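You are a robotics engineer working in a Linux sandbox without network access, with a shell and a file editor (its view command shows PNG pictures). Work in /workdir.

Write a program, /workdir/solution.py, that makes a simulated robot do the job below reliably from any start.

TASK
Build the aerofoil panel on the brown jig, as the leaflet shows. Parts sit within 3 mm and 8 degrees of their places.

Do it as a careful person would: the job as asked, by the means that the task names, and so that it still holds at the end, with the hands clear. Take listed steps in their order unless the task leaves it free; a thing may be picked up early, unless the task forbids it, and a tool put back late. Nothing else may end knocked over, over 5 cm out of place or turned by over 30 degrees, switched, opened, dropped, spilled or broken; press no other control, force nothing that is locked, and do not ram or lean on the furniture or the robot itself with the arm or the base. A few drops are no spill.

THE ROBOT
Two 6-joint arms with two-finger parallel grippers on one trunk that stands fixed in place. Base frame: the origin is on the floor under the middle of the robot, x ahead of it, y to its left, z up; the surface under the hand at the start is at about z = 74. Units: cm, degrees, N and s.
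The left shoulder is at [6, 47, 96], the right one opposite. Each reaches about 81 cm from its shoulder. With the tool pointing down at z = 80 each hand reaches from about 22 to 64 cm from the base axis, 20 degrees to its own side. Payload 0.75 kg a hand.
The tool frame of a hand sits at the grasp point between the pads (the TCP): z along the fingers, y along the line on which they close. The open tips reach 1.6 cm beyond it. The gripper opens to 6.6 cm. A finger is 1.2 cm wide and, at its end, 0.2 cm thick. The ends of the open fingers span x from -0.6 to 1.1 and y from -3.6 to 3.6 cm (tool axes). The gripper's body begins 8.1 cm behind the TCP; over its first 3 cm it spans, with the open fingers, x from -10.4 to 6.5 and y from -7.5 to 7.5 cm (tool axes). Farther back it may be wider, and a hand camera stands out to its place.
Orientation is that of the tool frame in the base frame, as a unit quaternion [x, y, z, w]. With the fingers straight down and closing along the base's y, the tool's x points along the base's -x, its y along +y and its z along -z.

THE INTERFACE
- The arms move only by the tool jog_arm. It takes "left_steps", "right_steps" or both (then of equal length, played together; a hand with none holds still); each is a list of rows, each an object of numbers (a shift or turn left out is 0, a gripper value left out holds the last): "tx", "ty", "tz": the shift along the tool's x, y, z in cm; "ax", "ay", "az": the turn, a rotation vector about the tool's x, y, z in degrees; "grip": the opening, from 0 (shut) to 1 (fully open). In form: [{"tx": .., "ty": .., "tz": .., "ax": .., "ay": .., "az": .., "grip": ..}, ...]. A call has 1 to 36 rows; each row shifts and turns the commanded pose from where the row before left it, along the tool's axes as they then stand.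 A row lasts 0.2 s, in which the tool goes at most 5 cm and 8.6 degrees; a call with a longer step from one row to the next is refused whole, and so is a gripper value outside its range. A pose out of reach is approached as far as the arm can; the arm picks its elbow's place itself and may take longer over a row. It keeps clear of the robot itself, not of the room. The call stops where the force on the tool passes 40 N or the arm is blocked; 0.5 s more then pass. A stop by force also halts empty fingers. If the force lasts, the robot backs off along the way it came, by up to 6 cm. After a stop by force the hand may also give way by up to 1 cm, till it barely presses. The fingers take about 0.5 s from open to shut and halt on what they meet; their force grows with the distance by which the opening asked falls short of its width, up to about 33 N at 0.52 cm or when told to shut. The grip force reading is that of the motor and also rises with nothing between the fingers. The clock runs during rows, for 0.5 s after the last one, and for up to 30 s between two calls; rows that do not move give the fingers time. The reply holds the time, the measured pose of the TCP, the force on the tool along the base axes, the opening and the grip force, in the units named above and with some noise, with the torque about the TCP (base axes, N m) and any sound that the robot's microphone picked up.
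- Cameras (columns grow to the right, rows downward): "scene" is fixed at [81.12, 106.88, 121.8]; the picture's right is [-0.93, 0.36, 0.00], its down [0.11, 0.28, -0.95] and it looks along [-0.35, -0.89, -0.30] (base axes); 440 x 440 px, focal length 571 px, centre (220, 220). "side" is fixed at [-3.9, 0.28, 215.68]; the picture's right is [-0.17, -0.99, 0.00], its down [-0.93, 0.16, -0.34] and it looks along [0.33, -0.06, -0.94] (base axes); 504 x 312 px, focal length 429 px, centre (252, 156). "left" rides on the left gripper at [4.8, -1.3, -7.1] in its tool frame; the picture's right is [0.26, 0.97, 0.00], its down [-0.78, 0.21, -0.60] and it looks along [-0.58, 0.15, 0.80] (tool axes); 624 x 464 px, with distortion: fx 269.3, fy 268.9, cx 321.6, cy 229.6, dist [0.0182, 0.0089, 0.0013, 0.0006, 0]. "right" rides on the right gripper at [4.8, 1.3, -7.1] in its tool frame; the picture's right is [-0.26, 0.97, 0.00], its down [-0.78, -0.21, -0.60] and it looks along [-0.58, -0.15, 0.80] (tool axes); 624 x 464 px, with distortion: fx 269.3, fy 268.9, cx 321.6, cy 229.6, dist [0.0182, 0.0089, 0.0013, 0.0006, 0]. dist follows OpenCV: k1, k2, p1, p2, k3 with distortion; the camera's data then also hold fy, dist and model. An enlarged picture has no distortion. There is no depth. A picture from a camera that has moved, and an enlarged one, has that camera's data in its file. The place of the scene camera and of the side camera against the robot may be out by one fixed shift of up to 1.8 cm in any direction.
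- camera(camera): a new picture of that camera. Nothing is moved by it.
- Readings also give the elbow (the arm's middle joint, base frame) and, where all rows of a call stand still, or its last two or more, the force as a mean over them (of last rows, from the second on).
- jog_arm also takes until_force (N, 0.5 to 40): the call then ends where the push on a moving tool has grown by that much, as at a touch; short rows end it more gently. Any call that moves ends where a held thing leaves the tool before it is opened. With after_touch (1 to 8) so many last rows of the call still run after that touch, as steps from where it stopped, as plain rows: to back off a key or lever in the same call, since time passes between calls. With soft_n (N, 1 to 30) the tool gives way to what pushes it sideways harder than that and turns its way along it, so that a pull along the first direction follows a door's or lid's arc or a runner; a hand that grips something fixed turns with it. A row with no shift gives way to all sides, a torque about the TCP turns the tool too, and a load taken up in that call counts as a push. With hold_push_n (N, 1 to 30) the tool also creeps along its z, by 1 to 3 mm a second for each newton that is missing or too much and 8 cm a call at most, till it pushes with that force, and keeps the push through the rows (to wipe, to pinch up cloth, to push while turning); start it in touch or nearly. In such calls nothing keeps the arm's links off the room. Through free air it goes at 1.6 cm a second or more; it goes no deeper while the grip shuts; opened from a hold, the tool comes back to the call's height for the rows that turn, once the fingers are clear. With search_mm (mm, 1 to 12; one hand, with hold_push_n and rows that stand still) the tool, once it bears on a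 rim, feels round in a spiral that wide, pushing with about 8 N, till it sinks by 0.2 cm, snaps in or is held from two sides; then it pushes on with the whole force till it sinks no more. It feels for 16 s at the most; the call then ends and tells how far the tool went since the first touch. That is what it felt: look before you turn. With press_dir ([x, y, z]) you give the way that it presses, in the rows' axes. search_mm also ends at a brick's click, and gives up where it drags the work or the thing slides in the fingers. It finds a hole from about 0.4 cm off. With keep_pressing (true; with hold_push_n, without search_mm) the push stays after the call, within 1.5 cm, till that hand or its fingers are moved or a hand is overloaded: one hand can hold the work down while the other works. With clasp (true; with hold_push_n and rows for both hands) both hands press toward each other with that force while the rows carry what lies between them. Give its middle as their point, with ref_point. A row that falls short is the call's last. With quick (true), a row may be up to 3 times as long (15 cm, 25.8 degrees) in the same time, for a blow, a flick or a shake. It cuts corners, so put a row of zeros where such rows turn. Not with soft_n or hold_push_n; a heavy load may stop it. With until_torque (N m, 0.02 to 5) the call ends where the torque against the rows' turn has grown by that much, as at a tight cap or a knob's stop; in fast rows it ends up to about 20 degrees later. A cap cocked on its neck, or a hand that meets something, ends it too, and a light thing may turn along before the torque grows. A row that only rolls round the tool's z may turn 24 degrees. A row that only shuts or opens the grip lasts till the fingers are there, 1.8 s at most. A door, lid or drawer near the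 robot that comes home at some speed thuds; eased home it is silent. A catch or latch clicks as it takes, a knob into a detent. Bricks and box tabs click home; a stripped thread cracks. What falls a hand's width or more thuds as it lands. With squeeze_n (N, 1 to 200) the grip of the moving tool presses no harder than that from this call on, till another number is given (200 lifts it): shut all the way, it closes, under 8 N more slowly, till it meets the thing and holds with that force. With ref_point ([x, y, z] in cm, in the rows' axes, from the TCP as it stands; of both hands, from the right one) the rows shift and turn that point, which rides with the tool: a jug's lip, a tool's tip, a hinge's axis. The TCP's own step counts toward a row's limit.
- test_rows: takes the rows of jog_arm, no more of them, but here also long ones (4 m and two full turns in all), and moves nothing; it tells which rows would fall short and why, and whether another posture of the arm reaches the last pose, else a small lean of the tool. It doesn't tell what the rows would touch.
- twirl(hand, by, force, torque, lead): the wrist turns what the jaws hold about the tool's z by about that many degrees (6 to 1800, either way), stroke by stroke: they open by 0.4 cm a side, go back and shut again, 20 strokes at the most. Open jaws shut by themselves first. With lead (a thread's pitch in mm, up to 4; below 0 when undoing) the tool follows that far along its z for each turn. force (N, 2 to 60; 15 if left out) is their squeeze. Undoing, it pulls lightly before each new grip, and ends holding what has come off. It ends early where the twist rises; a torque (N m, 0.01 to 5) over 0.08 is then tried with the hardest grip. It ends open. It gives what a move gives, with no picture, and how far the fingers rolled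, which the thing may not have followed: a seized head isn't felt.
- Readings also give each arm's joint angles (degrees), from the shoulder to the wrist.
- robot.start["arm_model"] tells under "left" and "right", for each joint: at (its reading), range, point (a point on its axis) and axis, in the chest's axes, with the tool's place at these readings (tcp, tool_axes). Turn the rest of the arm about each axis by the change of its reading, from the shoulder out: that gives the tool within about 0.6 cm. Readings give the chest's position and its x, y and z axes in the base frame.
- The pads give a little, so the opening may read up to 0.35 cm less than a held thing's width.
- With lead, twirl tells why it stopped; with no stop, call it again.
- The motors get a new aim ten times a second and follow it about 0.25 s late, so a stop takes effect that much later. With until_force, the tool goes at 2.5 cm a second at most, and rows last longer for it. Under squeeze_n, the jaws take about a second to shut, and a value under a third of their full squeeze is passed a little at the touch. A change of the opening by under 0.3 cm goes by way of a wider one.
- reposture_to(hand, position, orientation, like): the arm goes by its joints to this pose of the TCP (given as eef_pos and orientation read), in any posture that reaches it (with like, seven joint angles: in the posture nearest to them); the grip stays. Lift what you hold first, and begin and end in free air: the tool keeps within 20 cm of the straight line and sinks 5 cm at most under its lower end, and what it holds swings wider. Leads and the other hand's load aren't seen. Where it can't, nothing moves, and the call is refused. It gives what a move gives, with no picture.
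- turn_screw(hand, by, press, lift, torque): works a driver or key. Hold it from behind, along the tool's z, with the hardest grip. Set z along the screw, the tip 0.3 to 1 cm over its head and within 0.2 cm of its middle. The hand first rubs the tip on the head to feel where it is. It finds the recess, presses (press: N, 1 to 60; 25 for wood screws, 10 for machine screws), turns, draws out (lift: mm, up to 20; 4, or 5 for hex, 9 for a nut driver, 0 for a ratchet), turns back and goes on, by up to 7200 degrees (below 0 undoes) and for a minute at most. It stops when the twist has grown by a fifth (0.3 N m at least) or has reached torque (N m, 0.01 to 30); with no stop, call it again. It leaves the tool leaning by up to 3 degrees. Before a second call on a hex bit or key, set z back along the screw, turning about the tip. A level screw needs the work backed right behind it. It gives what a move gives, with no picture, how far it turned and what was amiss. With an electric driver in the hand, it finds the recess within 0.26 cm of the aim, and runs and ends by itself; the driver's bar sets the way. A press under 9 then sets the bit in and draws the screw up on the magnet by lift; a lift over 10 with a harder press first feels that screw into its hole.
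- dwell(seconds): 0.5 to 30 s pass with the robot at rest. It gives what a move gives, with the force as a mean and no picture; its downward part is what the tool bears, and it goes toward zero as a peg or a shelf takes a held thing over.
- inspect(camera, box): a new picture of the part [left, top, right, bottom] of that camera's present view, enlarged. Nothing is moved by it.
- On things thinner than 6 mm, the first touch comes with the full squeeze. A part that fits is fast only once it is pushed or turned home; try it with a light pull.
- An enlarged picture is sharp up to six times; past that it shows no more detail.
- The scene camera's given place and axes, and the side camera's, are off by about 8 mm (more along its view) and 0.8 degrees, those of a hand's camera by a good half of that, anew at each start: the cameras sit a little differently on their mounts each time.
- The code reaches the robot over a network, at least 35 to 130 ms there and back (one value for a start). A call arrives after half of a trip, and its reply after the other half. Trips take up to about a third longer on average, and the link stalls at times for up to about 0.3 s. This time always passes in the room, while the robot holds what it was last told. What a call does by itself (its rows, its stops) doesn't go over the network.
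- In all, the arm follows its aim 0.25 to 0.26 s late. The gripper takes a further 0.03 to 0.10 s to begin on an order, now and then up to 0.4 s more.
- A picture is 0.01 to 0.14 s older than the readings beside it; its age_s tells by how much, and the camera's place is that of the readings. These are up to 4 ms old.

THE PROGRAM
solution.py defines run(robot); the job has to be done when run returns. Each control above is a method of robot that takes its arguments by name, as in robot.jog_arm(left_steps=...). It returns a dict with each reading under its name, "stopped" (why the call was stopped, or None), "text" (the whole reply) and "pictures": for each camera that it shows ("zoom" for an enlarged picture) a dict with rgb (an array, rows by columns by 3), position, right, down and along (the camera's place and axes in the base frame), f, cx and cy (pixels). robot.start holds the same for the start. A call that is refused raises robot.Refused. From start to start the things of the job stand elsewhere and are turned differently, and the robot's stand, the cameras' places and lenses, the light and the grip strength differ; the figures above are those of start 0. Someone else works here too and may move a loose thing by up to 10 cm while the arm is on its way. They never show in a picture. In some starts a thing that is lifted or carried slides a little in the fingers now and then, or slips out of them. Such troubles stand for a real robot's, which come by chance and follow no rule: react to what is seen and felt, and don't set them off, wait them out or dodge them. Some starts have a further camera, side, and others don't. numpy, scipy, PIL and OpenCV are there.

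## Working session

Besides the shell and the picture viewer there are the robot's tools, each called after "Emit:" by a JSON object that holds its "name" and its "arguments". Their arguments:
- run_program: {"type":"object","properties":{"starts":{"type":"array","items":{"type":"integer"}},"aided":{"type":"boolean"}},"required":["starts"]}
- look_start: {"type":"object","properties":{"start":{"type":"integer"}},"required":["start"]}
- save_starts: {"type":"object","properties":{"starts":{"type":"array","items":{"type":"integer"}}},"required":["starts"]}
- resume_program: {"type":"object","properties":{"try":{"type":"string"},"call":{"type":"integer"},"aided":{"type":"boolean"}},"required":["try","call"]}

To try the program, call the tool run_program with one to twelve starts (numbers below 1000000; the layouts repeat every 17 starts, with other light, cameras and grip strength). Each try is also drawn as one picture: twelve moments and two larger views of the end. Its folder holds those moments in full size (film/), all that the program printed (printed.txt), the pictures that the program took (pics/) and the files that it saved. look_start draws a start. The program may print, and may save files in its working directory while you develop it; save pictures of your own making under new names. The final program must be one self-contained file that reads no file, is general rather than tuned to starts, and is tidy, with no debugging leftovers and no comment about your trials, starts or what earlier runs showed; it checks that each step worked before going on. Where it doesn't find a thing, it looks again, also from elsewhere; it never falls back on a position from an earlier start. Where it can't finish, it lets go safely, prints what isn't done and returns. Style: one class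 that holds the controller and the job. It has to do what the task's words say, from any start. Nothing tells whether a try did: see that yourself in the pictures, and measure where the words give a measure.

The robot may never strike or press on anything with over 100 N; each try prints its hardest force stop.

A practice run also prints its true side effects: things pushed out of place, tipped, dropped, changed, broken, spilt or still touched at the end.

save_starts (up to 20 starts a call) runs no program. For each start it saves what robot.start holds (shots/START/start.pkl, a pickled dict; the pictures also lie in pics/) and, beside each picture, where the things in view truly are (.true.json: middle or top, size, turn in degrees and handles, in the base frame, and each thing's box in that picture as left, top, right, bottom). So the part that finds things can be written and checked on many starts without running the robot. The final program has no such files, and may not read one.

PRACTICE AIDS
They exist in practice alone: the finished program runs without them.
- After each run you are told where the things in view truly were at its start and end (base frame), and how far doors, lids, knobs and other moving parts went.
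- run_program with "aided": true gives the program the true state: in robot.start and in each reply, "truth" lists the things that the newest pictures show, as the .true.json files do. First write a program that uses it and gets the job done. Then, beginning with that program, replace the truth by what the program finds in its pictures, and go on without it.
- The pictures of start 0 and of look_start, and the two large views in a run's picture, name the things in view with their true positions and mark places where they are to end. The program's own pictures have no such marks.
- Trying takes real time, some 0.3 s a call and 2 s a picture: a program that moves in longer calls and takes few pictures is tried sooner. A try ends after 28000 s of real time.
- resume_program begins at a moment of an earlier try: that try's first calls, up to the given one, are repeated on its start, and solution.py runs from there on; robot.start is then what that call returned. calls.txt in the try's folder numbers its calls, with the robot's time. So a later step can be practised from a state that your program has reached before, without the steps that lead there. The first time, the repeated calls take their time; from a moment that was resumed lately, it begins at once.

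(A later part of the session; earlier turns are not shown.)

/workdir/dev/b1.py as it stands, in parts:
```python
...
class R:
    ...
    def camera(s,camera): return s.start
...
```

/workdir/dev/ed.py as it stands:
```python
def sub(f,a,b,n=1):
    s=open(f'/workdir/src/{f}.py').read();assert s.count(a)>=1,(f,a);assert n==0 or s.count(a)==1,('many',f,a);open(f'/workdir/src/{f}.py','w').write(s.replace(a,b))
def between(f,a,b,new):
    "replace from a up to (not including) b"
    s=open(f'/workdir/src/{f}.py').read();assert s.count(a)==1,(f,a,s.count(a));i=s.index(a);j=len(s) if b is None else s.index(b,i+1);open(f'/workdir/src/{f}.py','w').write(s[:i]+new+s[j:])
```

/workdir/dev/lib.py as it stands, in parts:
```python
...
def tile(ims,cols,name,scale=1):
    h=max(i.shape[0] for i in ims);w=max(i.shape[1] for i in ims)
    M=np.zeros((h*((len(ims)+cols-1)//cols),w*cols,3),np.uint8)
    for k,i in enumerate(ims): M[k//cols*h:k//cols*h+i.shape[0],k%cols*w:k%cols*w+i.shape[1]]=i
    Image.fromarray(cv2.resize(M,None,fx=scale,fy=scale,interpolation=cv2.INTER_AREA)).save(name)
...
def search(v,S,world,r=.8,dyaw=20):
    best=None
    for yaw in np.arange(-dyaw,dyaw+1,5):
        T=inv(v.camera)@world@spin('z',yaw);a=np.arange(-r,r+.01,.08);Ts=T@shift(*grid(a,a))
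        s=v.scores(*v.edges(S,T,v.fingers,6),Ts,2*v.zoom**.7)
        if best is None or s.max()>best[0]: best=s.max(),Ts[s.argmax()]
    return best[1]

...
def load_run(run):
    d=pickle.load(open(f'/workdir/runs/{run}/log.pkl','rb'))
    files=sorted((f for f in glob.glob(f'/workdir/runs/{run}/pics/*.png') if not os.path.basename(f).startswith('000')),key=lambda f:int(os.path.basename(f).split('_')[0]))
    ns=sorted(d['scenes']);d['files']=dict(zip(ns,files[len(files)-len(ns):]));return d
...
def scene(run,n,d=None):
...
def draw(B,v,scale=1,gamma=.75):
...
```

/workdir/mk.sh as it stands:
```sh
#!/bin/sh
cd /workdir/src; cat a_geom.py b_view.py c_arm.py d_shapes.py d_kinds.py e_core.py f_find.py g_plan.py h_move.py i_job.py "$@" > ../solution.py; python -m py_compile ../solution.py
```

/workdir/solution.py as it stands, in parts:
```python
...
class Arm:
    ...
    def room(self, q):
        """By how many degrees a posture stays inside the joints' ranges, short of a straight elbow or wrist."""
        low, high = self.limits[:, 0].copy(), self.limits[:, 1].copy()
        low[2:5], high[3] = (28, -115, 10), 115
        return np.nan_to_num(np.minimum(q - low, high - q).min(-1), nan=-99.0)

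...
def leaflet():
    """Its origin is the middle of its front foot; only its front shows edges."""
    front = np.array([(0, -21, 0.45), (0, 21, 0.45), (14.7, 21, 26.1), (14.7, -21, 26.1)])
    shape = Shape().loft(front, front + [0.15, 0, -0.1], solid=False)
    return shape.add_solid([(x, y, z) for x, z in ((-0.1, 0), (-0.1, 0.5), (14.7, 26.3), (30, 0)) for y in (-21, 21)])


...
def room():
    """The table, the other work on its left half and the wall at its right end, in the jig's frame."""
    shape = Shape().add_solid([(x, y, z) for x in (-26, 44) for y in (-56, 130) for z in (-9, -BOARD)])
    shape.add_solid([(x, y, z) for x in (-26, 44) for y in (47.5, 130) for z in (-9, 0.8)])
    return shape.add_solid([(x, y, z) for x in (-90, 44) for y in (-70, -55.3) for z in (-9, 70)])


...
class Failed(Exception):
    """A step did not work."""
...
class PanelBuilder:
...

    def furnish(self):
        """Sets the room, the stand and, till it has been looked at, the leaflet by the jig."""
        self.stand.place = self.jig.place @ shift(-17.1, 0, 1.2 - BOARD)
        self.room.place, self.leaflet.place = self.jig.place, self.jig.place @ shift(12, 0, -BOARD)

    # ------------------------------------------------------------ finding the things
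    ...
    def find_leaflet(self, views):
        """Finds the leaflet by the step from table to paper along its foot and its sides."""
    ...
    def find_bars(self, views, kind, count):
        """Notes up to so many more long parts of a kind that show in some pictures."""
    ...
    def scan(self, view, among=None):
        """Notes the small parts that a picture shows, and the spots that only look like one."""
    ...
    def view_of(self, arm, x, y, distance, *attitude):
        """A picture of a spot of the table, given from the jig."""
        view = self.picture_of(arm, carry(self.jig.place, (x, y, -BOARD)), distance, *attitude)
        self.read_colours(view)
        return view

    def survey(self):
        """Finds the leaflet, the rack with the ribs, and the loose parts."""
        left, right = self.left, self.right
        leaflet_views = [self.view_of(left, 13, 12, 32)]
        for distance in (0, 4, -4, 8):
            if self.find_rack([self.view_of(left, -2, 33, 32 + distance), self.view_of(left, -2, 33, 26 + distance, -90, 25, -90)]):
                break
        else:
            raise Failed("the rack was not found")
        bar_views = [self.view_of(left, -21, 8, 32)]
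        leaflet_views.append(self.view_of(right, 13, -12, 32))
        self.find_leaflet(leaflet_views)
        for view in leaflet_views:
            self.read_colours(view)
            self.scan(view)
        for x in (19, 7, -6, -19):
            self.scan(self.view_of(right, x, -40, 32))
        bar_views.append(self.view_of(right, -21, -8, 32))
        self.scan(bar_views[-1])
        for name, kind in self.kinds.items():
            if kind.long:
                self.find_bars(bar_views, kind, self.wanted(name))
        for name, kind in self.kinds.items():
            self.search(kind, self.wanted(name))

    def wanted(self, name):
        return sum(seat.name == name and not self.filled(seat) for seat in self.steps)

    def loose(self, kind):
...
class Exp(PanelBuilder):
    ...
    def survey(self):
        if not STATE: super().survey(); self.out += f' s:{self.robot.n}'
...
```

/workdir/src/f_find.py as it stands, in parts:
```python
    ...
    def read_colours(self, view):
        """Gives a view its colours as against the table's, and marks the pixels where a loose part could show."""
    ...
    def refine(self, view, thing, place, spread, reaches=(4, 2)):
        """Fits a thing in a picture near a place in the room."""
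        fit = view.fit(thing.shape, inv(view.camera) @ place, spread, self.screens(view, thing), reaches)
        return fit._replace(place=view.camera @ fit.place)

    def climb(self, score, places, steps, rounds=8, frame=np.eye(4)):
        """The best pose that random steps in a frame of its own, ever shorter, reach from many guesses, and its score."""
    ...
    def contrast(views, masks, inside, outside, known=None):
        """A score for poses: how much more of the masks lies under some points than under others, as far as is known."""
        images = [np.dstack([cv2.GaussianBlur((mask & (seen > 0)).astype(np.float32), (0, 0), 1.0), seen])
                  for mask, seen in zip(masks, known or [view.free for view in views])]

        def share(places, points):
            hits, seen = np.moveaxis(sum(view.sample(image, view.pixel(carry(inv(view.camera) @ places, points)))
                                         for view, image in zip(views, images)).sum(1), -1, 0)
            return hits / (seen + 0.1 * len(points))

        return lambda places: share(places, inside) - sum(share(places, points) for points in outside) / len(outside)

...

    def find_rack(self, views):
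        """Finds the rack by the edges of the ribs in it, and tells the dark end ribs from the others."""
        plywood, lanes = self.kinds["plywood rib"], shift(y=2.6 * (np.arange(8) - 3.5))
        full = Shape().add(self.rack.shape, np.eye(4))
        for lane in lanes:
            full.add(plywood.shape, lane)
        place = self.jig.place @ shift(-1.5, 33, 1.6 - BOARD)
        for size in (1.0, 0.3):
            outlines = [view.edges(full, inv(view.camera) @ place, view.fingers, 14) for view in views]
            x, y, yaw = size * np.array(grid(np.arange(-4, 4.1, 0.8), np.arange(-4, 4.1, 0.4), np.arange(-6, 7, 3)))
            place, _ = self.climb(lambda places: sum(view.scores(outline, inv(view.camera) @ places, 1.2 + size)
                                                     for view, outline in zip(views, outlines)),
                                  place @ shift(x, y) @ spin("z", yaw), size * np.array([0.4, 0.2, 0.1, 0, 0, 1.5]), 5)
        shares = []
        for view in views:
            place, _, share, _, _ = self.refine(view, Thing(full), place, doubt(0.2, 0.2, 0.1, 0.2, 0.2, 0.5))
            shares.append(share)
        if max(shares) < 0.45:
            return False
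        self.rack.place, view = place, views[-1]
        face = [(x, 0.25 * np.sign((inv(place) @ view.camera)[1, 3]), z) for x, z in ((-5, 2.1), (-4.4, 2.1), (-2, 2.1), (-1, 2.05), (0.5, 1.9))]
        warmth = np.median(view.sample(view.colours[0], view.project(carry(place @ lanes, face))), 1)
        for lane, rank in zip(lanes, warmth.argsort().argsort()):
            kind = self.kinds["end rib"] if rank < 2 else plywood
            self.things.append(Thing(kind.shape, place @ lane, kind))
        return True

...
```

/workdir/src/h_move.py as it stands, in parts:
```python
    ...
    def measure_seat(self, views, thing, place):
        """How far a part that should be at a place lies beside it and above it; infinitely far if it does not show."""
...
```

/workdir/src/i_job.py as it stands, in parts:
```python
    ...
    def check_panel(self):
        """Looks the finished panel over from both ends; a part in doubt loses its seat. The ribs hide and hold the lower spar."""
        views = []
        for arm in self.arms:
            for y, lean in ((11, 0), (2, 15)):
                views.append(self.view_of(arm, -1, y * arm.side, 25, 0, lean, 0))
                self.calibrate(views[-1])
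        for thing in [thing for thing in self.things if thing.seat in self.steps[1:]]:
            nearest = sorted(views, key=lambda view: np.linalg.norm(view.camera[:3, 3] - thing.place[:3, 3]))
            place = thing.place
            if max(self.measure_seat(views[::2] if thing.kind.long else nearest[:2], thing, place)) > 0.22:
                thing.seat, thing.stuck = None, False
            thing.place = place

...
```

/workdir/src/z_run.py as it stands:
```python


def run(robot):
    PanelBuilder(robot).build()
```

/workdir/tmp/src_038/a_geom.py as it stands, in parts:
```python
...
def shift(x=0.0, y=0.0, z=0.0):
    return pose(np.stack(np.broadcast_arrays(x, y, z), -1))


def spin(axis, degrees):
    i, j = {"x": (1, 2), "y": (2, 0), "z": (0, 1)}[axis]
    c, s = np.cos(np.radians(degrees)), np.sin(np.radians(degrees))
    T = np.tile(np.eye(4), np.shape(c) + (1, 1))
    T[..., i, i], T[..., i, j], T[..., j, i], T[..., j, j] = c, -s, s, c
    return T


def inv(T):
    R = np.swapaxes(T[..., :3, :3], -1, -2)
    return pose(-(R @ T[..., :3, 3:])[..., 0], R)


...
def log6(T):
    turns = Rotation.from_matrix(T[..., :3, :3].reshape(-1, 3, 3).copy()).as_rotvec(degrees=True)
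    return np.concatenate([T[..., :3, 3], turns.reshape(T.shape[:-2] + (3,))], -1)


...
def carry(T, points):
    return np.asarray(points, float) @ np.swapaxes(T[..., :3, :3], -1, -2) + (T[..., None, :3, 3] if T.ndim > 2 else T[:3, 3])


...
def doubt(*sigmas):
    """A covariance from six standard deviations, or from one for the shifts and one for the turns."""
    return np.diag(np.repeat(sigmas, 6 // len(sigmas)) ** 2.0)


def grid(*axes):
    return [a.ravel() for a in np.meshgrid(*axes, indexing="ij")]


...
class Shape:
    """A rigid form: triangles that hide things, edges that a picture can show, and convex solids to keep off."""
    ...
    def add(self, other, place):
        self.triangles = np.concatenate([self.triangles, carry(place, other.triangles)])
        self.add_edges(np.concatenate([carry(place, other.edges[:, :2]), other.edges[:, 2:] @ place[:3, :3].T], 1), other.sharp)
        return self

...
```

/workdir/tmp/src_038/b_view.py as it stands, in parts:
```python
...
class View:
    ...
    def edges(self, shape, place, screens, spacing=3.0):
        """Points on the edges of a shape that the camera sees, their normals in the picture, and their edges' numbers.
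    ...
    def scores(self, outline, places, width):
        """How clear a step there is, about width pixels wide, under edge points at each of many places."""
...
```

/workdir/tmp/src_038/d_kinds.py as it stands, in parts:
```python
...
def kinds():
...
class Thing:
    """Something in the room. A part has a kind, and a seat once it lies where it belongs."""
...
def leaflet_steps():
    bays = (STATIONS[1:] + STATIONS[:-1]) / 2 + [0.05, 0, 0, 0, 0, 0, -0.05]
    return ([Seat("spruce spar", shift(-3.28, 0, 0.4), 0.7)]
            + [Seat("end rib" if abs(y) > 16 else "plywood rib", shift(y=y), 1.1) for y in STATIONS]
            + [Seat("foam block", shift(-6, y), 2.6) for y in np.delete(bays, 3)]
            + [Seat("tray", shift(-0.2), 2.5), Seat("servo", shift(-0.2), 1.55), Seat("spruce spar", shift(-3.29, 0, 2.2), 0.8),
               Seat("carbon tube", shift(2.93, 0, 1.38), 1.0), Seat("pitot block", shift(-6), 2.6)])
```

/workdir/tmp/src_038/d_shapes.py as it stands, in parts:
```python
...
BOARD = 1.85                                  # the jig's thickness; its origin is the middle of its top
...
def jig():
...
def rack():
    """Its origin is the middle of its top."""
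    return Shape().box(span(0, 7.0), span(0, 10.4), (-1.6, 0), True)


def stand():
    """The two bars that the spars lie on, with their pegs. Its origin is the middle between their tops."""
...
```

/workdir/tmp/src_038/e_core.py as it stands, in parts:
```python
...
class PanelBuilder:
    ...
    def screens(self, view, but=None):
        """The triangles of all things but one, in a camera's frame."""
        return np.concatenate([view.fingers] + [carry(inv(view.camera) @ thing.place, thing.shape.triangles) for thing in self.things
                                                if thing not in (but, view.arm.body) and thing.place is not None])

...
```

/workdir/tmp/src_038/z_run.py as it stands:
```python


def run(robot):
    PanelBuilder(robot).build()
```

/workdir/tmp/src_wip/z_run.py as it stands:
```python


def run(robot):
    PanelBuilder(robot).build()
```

```bash
cd /workdir/dev; cat > e4.py <<'E'
from ed import *
sub('i_job','''            nearest = sorted(views, key=lambda view: np.linalg.norm(view.camera[:3, 3] - thing.place[:3, 3]))
            place = thing.place
            if max(self.measure_seat(views[::2] if thing.kind.long else nearest[:2], thing, place)) > 0.22:''','''            place = thing.place
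            best = sorted(views, key=lambda view: -len(view.edges(thing.shape, inv(view.camera) @ place, self.screens(view, thing))[0]))
            if max(self.measure_seat(views[::2] if thing.kind.long else best[:2], thing, place)) > 0.22:''')
E
python e4.py; cat > f3.py <<'E'
from lib import *
import re
for f in sorted(glob.glob('/workdir/runs/03[78]_*/trace.txt')):
    run=f.split('/')[-2];m=re.search(r' *(\d+) +=== 20',open(f).read())
    if not m: continue
    d=load_run(run);ns=[k for k in sorted(d['scenes']) if k>int(m[1])][:4];vs=[]
    for k in ns:
        B,v=scene(run,k,d);vs.append(v)
    out=[];seats=leaflet_steps();worst=0
    for t in [t for t in B.things if t.kind]:
        s=min((s for s in seats if s.name==t.kind.name),key=lambda s:np.linalg.norm((B.jig.place@s.place-t.place)[:3,3]));t.place=B.jig.place@s.place;t.seat=s
    for t in [t for t in B.things if t.kind]:
        if t.seat is seats[0]: continue
        place=t.place
        best=sorted(vs,key=lambda view:-len(view.edges(t.shape,inv(view.camera)@place,B.screens(view,t))[0]))
        r=B.measure_seat(vs[::2] if t.kind.long else best[:2],t,place);t.place=place
        if max(r)>.22: out.append((seats.index(t.seat),np.round(r,2).tolist()))
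        else: worst=max(worst,max(r))
    print(run,round(worst,2),out,flush=True)
E
python f3.py
```

```text
037_start1001 0.19 []
037_start1006 0.14 []
037_start1024 0.19 [(11, [inf, inf])]
037_start1028 0.16 [(19, [0.23, 0.0])]
037_start1033 0.2 [(5, [0.13, 0.22])]
037_start1039 0.18 [(6, [0.15, 0.39])]
037_start1043 0.22 []
037_start1047 0.21 [(12, [0.27, 0.1])]
037_start1048 0.18 []
037_start1050 0.18 []
037_start1054 0.22 [(1, [0.17, 0.23]), (5, [0.26, 0.07]), (4, [0.1, 0.25])]
038_start111 0.16 [(6, [0.13, 0.26]), (12, [inf, inf])]
038_start113 0.17 []
038_start117 0.19 []
038_start118 0.19 []
038_start119 0.21 []
038_start120 0.17 [(5, [0.13, 0.23])]
```

```bash
cd /workdir/dev; cat > e5.py <<'E'
from ed import *
between('f_find','    def find_rack(self, views):','        face = [','''    def find_fixture(self, views, shape, place):
        """Finds something that stands on the table, near a place, by its edges; None if it does not show there."""
        for size in (1.0, 0.3):
            outlines = [view.edges(shape, inv(view.camera) @ place, view.fingers, 14) for view in views]
            x, y, yaw = size * np.array(grid(np.arange(-4, 4.1, 0.8), np.arange(-4, 4.1, 0.4), np.arange(-6, 7, 3)))
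            place, _ = self.climb(lambda places: sum(view.scores(outline, inv(view.camera) @ places, 1.2 + size)
                                                     for view, outline in zip(views, outlines)),
                                  place @ shift(x, y) @ spin("z", yaw), size * np.array([0.4, 0.2, 0.1, 0, 0, 1.5]), 5)
        shares = []
        for view in views:
            place, _, share, _, _ = self.refine(view, Thing(shape), place, doubt(0.2, 0.2, 0.1, 0.2, 0.2, 0.5))
            shares.append(share)
        self.shares = shares
        return place if max(shares) >= 0.45 else None

    def find_rack(self, views):
        """Finds the rack by the edges of the ribs in it, and tells the dark end ribs from the others."""
        plywood, lanes = self.kinds["plywood rib"], shift(y=2.6 * (np.arange(8) - 3.5))
        full = Shape().add(self.rack.shape, np.eye(4))
        for lane in lanes:
            full.add(plywood.shape, lane)
        place = self.find_fixture(views, full, self.jig.place @ shift(-1.5, 33, 1.6 - BOARD))
        if place is None:
            return False
        self.rack.place, view = place, views[-1]
''')
E
python e5.py; cat > f4.py <<'E'
from lib import *
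import re
for f in sorted(glob.glob('/workdir/runs/03[78]_*/trace.txt')):
    run=f.split('/')[-2];d=load_run(run);out=[]
    n0=int(re.search(r' *(\d+) +note (spruce|carbon)',open(f).read())[1])
    ns=[k for k in sorted(d['scenes']) if k<=n0];ns=[ns[-7],ns[-1]];vs=[]
    for k in ns:
        B,v=scene(run,k,d);vs.append(v)
    S=B.stand.place;B.stand.place=None;B.things=B.things[:8]
    for g in ((0,0),(2,-1.5),(-2.5,2)):
        t0=time.time();p=B.find_fixture(vs,B.stand.shape,S@shift(*g))
        out.append((None if p is None else log6(inv(S)@p)[[0,1,2,5]].round(2).tolist(),np.round(B.shares,2).tolist()))
    print(run[9:],*out,round(time.time()-t0,1),flush=True)
E
python f4.py
```

```text
1001 ([-0.15, 0.07, 0.02, -0.05], [0.65, 0.67]) ([-0.15, 0.08, 0.02, -0.05], [0.64, 0.69]) ([-0.16, 0.07, 0.03, -0.04], [0.6, 0.68]) 0.4
1006 ([-0.13, 0.05, 0.03, 0.04], [0.6, 0.65]) ([-0.13, 0.06, 0.02, 0.03], [0.6, 0.64]) ([-0.13, 0.04, 0.03, 0.04], [0.59, 0.63]) 0.4
1024 ([-1.42, 0.19, -0.04, 0.0], [0.62, 0.55]) (None, [0.39, 0.38]) ([-0.01, 0.18, 0.0, -0.39], [0.56, 0.54]) 0.4
1028 ([-0.01, 0.04, 0.26, 0.02], [0.63, 0.48]) ([-0.01, 0.04, 0.25, 0.01], [0.62, 0.49]) ([-0.01, 0.04, 0.25, 0.03], [0.63, 0.48]) 0.4
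1033 ([-0.07, 0.17, 0.01, -0.07], [0.76, 0.65]) ([0.03, 0.19, 0.02, 0.41], [0.7, 0.6]) ([1.36, 0.2, -0.05, 0.35], [0.55, 0.51]) 0.4
1039 ([-0.1, 0.13, -0.1, -0.02], [0.67, 0.72]) ([-0.1, 0.11, -0.08, 0.03], [0.75, 0.71]) ([-0.1, 0.12, -0.09, 0.03], [0.75, 0.71]) 0.4
1043 (None, [0.42, 0.41]) ([1.2, 0.11, -0.15, -0.19], [0.49, 0.46]) (None, [0.43, 0.39]) 0.4
1047 ([-0.52, 0.03, -0.21, -3.2], [0.46, 0.51]) ([-0.65, -0.03, -0.14, -2.74], [0.51, 0.6]) ([-0.64, -0.01, -0.16, -2.73], [0.51, 0.6]) 0.4
1048 ([-0.13, 0.21, -0.03, -0.03], [0.79, 0.73]) (None, [0.44, 0.39]) ([-0.13, 0.21, -0.03, -0.03], [0.79, 0.73]) 0.4
1050 ([1.33, 0.13, 0.09, 0.04], [0.53, 0.55]) ([1.34, 0.13, 0.09, 0.04], [0.53, 0.55]) ([1.24, 0.14, 0.07, -0.51], [0.53, 0.58]) 0.4
1054 ([-0.09, 0.13, -0.17, 0.06], [0.74, 0.55]) ([-0.05, 0.15, -0.32, 0.14], [0.66, 0.54]) ([-0.92, 0.16, -0.25, 0.09], [0.53, 0.4]) 0.4
209 ([0.05, 0.05, -0.18, -0.74], [0.73, 0.71]) ([0.04, 0.04, -0.17, -0.75], [0.75, 0.72]) ([0.04, 0.05, -0.17, -0.75], [0.74, 0.72]) 0.4
110 ([-0.01, 0.05, 0.24, -0.01], [0.49, 0.48]) ([0.0, 0.03, 0.22, 0.0], [0.49, 0.5]) ([-0.02, 0.01, 0.27, 0.03], [0.49, 0.48]) 0.4
111 ([-0.04, 0.02, -0.4, -0.05], [0.62, 0.53]) ([-0.04, 0.02, -0.42, -0.04], [0.62, 0.54]) ([-0.15, 0.09, 0.0, -0.04], [0.63, 0.61]) 0.4
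113 ([0.27, 0.14, -0.51, -0.09], [0.46, 0.47]) (None, [0.36, 0.35]) ([0.18, 0.12, -0.23, -0.1], [0.48, 0.47]) 0.4
114 ([-0.11, -0.1, -0.11, 0.02], [0.62, 0.71]) ([-0.11, -0.09, -0.11, 0.0], [0.6, 0.72]) ([-0.11, -0.11, -0.1, 0.04], [0.58, 0.71]) 0.4
115 ([0.02, 0.23, -0.19, 0.01], [0.63, 0.74]) ([1.38, 0.1, 0.14, 0.02], [0.54, 0.58]) ([1.37, 0.1, 0.15, 0.02], [0.55, 0.58]) 0.4
116 ([0.0, 0.03, 0.32, 0.08], [0.49, 0.49]) ([0.03, -0.03, -0.17, 0.55], [0.5, 0.54]) ([0.04, -0.04, -0.21, 0.55], [0.49, 0.53]) 0.4
117 ([-0.01, 0.09, 0.17, 0.03], [0.62, 0.45]) ([-0.15, 0.07, -0.03, -0.0], [0.73, 0.66]) ([-0.02, 0.09, 0.21, 0.06], [0.64, 0.48]) 0.4
118 ([-1.3, 0.12, -0.16, -0.69], [0.63, 0.6]) ([-1.29, 0.13, -0.18, -0.69], [0.6, 0.59]) ([-1.3, 0.12, -0.17, -0.69], [0.62, 0.59]) 0.4
119 ([-0.11, 0.11, -0.11, -0.03], [0.65, 0.68]) ([-0.88, 0.07, -0.73, -0.07], [0.46, 0.45]) ([0.32, 0.02, -0.6, -0.1], [0.58, 0.52]) 0.4
120 ([-1.66, 0.23, -0.28, 0.03], [0.59, 0.52]) ([2.97, -0.23, 0.39, 5.99], [0.46, 0.33]) ([1.75, 0.14, -0.16, -1.14], [0.52, 0.47]) 0.4
```

```bash
cd /workdir/dev; cat > f5.py <<'E'
from lib import *
import re
ims=[]
for run in ('037_start1043','037_start1047','038_start120'):
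    f=f'/workdir/runs/{run}/trace.txt';d=load_run(run)
    n0=int(re.search(r' *(\d+) +note (spruce|carbon)',open(f).read())[1])
    ns=[k for k in sorted(d['scenes']) if k<=n0];ns=[ns[-7],ns[-1]]
    for k in ns:
        B,v=scene(run,k,d);B.things=B.things[:8];ims.append(draw(B,v,1)[:330])
tile(ims,2,'/workdir/tmp/m.png')
E
python f5.py
```

```text
(no output)
```

View /workdir/tmp/m.png

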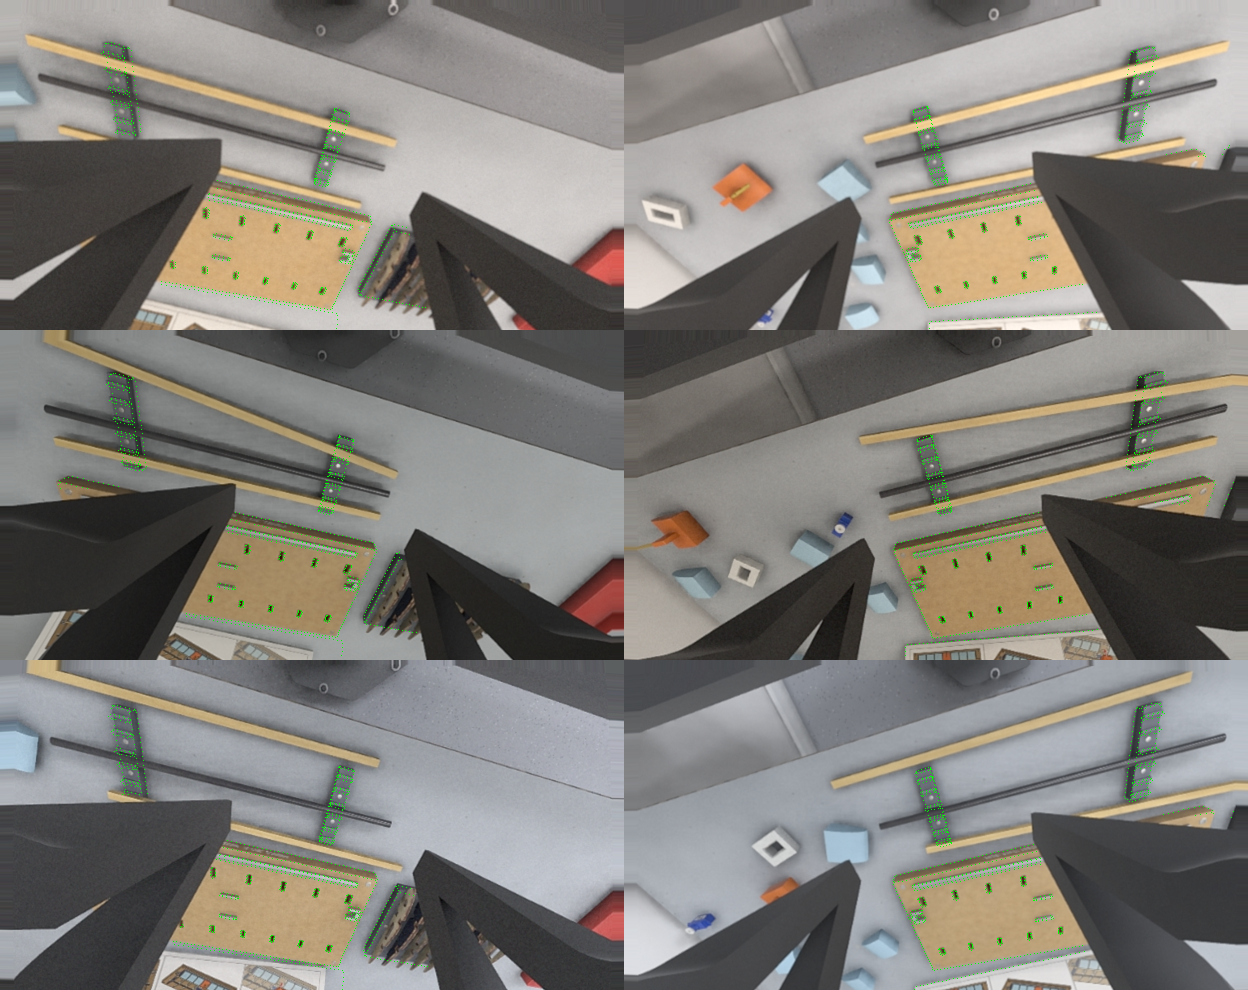

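```bash
cd /workdir/dev; cp ../tmp/src_038/f_find.py /tmp/old_f.py; cat > e6.py <<'E'
from ed import *
old=open('/tmp/old_f.py').read();i=old.index('    def find_rack(self, views):');j=old.index('        face = [')
between('f_find','    def find_fixture(self, views, shape, place):','        face = [','''    def find_stand(self, views):
        """Finds the stand by its two dark bars, which the spars may cross."""
        def points(*axes):
            x, y, z, end = grid(*axes, (-11, 11))
            return np.c_[x, y + end, z]

        along = np.linspace(-4.25, 4.25, 9)
        inside, outside = points(along, (-0.65, 0.65), (-1.1, 0)), [points(along, (-1.4, 1.4), [-0.6])]
        outside += [points([x], (-0.5, 0, 0.5), (-1.2, -0.6, 0)) for x in (-5.1, 5.1)]
        dark, known = [view.colours[2] < -0.4 for view in views], [(view.open & (view.colours[0] < 0.25)).astype(np.uint8) for view in views]
        x, y, yaw = grid(np.arange(-25, -13, 0.5), np.arange(-10, 10.1, 0.5), np.arange(-9, 10, 3))
        place, merit = self.climb(self.contrast(views, dark, inside, outside, known),
                                  self.jig.place @ shift(x, y, 1.2 - BOARD) @ spin("z", yaw), [0.3, 0.3, 0, 0, 0, 1.5], 5)
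        self.merit = merit
        self.stand.place = place if merit > 0.3 else None
        return self.stand.place is not None

'''+old[i:j])
E
python e6.py; cat > f4.py <<'E'
from lib import *
import re
for f in sorted(glob.glob('/workdir/runs/03[78]_*/trace.txt')):
    run=f.split('/')[-2];d=load_run(run);out=[]
    n0=int(re.search(r' *(\d+) +note (spruce|carbon)',open(f).read())[1])
    ns=[k for k in sorted(d['scenes']) if k<=n0];ns=[ns[-7],ns[-1]];vs=[]
    for k in ns:
        B,v=scene(run,k,d);vs.append(v)
    S=B.stand.place;B.stand.place=None;B.things=B.things[:8]
    for v in vs: B.read_colours(v)
    t0=time.time();B.find_stand(vs);p=B.stand.place
    print(run[9:],None if p is None else log6(inv(S)@p)[[0,1,5]].round(2).tolist(),round(B.merit,2),round(time.time()-t0,1),flush=True)
E
python f4.py
```

```text
1001 [0.0, 0.0, -0.07] 0.58 0.1
1006 [-0.0, -0.09, 0.08] 0.66 0.1
1024 [-1.58, -0.13, -0.16] 0.64 0.1
1028 [0.05, -0.11, 0.02] 0.66 0.1
1033 [0.15, -0.16, 0.26] 0.69 0.1
1039 [0.05, -0.15, 0.02] 0.66 0.1
1043 [-0.56, -0.23, -1.88] 0.51 0.1
1047 [-0.11, -0.27, -0.03] 0.66 0.1
1048 [-0.01, -0.1, 0.23] 0.67 0.1
1050 [0.1, -0.23, 0.46] 0.65 0.1
1054 [-0.03, -0.16, 0.43] 0.58 0.1
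209 [-0.15, -0.29, -1.59] 0.52 0.1
110 [0.04, -0.1, 0.12] 0.66 0.1
111 [-0.3, -0.23, -0.05] 0.56 0.1
113 [-0.01, -0.03, 0.36] 0.62 0.1
114 [-0.01, -0.37, 0.0] 0.64 0.1
115 [0.1, -0.19, 0.0] 0.67 0.1
116 [0.11, -0.13, -0.16] 0.66 0.1
117 [-0.04, -0.06, 0.14] 0.63 0.1
118 [-0.87, -0.36, -3.88] 0.6 0.1
119 [-0.89, -0.4, -3.97] 0.59 0.1
120 [-1.31, -0.18, 3.89] 0.49 0.2
```

```bash
cd /workdir/dev; cat > f6.py <<'E'
from lib import *
import re
D=[]
for f in sorted(glob.glob('/workdir/runs/03[78]_*/trace.txt')):
    run=f.split('/')[-2];d=load_run(run);out=[]
    n0=int(re.search(r' *(\d+) +note (spruce|carbon)',open(f).read())[1])
    ns=[k for k in sorted(d['scenes']) if k<=n0];ns=[ns[-7],ns[-1]];vs=[]
    for k in ns:
        B,v=scene(run,k,d);vs.append(v)
    S=B.stand.place;B.stand.place=None;B.things=B.things[:8]
    for v in vs: B.read_colours(v)
    D.append((run,B.jig.place,S,vs))
def points(*axes):
    x, y, z, end = grid(*axes, (-11, 11))
    return np.c_[x, y + end, z]
along = np.linspace(-4.3, 4.3, 23)
for thr in (-.3,-.45):
 for kn in (0,1):
  for w in (0,1):
    R=[]
    for run,J,S,views in D:
        inside, outside = points(along, (-0.7, 0.7), (-1.1, 0)), [points(along, (-1.4, 1.4), [-0.6])]
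        if w: outside += [points((-5.4,-4.8,4.8,5.4), (-0.5, 0, 0.5), (-1.2, -0.6, 0))]
        dark = [(view.colours[2] < thr)&(view.colours[0]<.25)&view.open&~view.board for view in views]
        known=[(view.free>0) & ((view.colours[0] < 0.25)|(kn==0)) for view in views]
        x, y, yaw = grid(np.arange(-25, -13, 0.5), np.arange(-10, 10.1, 0.5), np.arange(-9, 10, 3))
        p, merit = B.climb(B.contrast(views, dark, inside, outside, [k.astype(np.uint8) for k in known]),J @ shift(x, y, 1.2 - BOARD) @ spin("z", yaw), [0.3, 0.3, 0, 0, 0, 1.5], 5)
        R.append([abs(carry(inv(S)@p,inside)-inside).max(),merit])
    R=np.array(R);print(thr,kn,w,np.sort(R[:,0])[[11,-4,-3,-2,-1]],R[:,1].min(),flush=True)
E
python f6.py
```

```text
-0.3 0 0 [ 2.69  5.26  5.43  5.8  10.8 ] 0.09830489754676819
-0.3 0 1 [1.57 1.81 1.84 2.02 2.38] 0.3368696868419647
-0.3 1 0 [0.93 5.19 5.24 5.36 5.37] 0.13335341215133667
-0.3 1 1 [0.18 1.77 1.81 2.   2.08] 0.42632535099983215
-0.45 0 0 [0.76 1.51 2.1  4.84 5.08] 0.14377853274345398
-0.45 0 1 [0.53 1.58 1.59 1.63 1.81] 0.3161986470222473
-0.45 1 0 [0.33 1.34 1.45 1.81 5.13] 0.19562914967536926
-0.45 1 1 [0.34 1.6  1.63 1.64 1.82] 0.3958030343055725
```

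```bash
cd /workdir/dev; cat > f5.py <<'E'
from lib import *
import re
ims=[]
for run in ('037_start1024','038_start118'):
    f=f'/workdir/runs/{run}/trace.txt';d=load_run(run)
    n0=int(re.search(r' *(\d+) +note (spruce|carbon)',open(f).read())[1])
    ns=[k for k in sorted(d['scenes']) if k<=n0];ns=[ns[-7],ns[-1]]
    for k in ns:
        B,v=scene(run,k,d);B.things=B.things[:8];im=draw(B,v,1)[:260];B.stand.place=None;B.read_colours(v)
        m=np.dstack([(v.colours[2]<-.4)&v.open,v.colours[0]>.25,~v.open])[:260].astype(np.uint8)*200;ims+= [im,m]
tile(ims,2,'/workdir/tmp/m.png')
E
python f5.py
```

```text
(no output)
```

View /workdir/tmp/m.png

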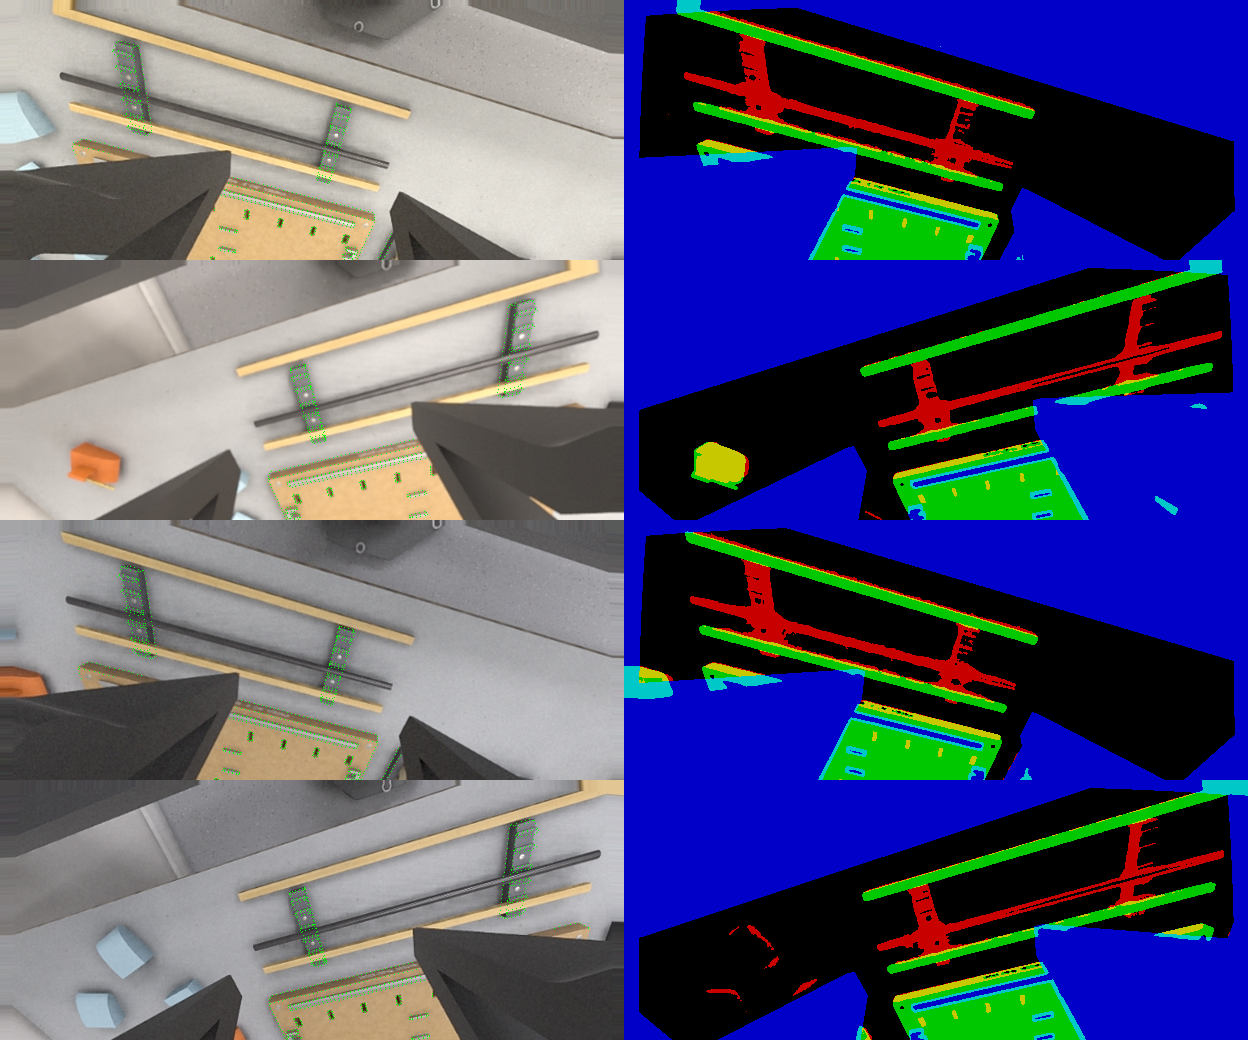

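```bash
cd /workdir/dev; cat > e7.py <<'E'
from ed import *
between('f_find','    def find_stand(self, views):','    def find_rack(','''    def find_stand(self, views):
        """Finds the stand by its two dark bars. Spars may hide their ends, so a place square before the jig has a head start."""
        def points(*axes):
            x, y, z, end = grid(*axes, (-11, 11))
            return np.c_[x, y + end, z]

        def score(places):
            return darkness(places) - 0.12 * np.minimum(abs(carry(places, inside) - carry(square, inside)).max((1, 2)), 1.5)

        along, square = np.linspace(-4.25, 4.25, 9), self.jig.place @ shift(-17.1, 0, 1.2 - BOARD)
        inside, outside = points(along, (-0.65, 0.65), (-1.1, 0)), [points(along, (-1.4, 1.4), [-0.6])]
        outside += [points([x], (-0.5, 0, 0.5), (-1.2, -0.6, 0)) for x in (-5.1, 5.1)]
        darkness = self.contrast(views, [view.colours[2] < -0.4 for view in views], inside, outside,
                                 [view.open & (view.colours[0] < 0.25) for view in views])
        x, y, yaw = grid(np.arange(-8, 4.1, 0.5), np.arange(-10, 10.1, 0.5), np.arange(-9, 10, 3))
        place, merit = self.climb(score, square @ shift(x, y) @ spin("z", yaw), [0.3, 0.3, 0, 0, 0, 1.5], 5)
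        self.merit = merit
        self.stand.place = place if merit > 0.25 else None

''')
sub('f_find',"cv2.GaussianBlur((mask & (seen > 0)).astype(np.float32), (0, 0), 1.0), seen])","cv2.GaussianBlur((mask & (seen > 0)).astype(np.float32), (0, 0), 1.0), seen > 0])")
E
python e7.py; python f4.py
```

```text
1001 [-0.0, 0.0, 0.0] 0.58 0.2
1006 [-0.0, -0.06, 0.12] 0.65 0.1
1024 [-0.23, -0.11, -0.1] 0.49 0.2
1028 [0.05, -0.08, 0.04] 0.65 0.1
1033 [0.12, -0.14, 0.11] 0.67 0.1
1039 [0.07, -0.12, 0.0] 0.64 0.2
1043 [-0.06, -0.19, 0.53] 0.47 0.1
1047 [-0.1, -0.25, 0.0] 0.63 0.1
1048 [0.0, -0.05, 0.19] 0.66 0.2
1050 [0.06, -0.1, 0.07] 0.62 0.2
1054 [-0.09, -0.13, 0.0] 0.55 0.1
209 [-0.14, -0.3, -1.58] 0.47 0.1
110 [0.05, -0.06, 0.0] 0.65 0.1
111 [-0.29, -0.21, 0.0] 0.52 0.2
113 [-0.0, -0.02, 0.28] 0.62 0.1
114 [-0.01, -0.34, -0.14] 0.59 0.1
115 [0.1, -0.16, -0.03] 0.65 0.2
116 [0.11, -0.12, -0.13] 0.64 0.2
117 [-0.04, -0.04, 0.03] 0.63 0.1
118 [-0.11, -0.14, -0.18] 0.58 0.2
119 [-0.18, -0.21, -0.37] 0.49 0.2
120 [-0.65, -0.21, 0.39] 0.39 0.1
```

```bash
cd /workdir/dev; cat > e8.py <<'E'
from ed import *
sub('f_find','''        self.merit = merit
        self.stand.place = place if merit > 0.25 else None
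''','''        self.stand.place = place if merit > 0.25 else None
        return merit > 0.25
''')
between('e_core','    def furnish(self):',None,'''    def furnish(self):
        """Sets what the hands keep off by the jig: the room and, till it has been looked at, all that lies behind the jig."""
        self.room.place, self.leaflet.place = self.jig.place, self.jig.place @ shift(12, 0, -BOARD)

''')
between('i_job','    def survey(self):','    def wanted(','''    def survey(self):
        """Finds the rack with the ribs, the stand, the leaflet and the loose parts."""
        left, right = self.left, self.right
        leaflet_views = [self.view_of(left, 13, 12, 32)]
        for y, distance in ((33, 32), (33, 36), (29, 28), (37, 40)):
            if self.find_rack([self.view_of(left, -2, y, distance), self.view_of(left, -2, y, distance - 6, -90, 25, -90)]):
                break
        else:
            raise Failed("the rack was not found")
        for y, distance in ((8, 32), (4, 27), (11, 36)):
            bar_views = [self.view_of(arm, -21, y * arm.side, distance) for arm in (left, right)]
            if self.find_stand(bar_views):
                break
        leaflet_views.append(self.view_of(right, 13, -12, 32))
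        self.find_leaflet(leaflet_views)
        for view in leaflet_views + bar_views:
            self.read_colours(view)
        for view in leaflet_views + bar_views[1:]:
            self.scan(view)
        for x in (19, 7, -6, -19):
            self.scan(self.view_of(right, x, -40, 32))
        for name, kind in self.kinds.items():
            if kind.long:
                self.find_bars(bar_views, kind, self.wanted(name))
        for name, kind in self.kinds.items():
            self.search(kind, self.wanted(name))

''')
E
python e8.py; cd ..; ./mk.sh z_run.py; awk '{ if (length($0)>130) n++ ; if (length($0)>m) m=length($0)} END {print n, m, NR}' solution.py; awk 'length($0)>120' solution.py | wc -l; python -m pyflakes solution.py; python -m black --version; grep -n 'a {' solution.py; grep -n -B3 -A3 "finding the things" solution.py
```

```text
45 157 2228
119
1558:            raise Failed(f"a {kind.name} is not where it was")
1779:            raise Failed(f"a {thing.kind.name} is no longer in the fingers")
2158:        raise Failed(f"there is no way to bring a {seat.name} to its place")
1159-        self.room.place, self.leaflet.place = self.jig.place, self.jig.place @ shift(12, 0, -BOARD)
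1160-
1161-
1162:    # ------------------------------------------------------------ finding the things
1163-
1164-    def read_colours(self, view):
1165-        """Gives a view its colours as against the table's, and marks the pixels where a loose part could show."""
python3.13: No module named pyflakes
python3.13: No module named black
```

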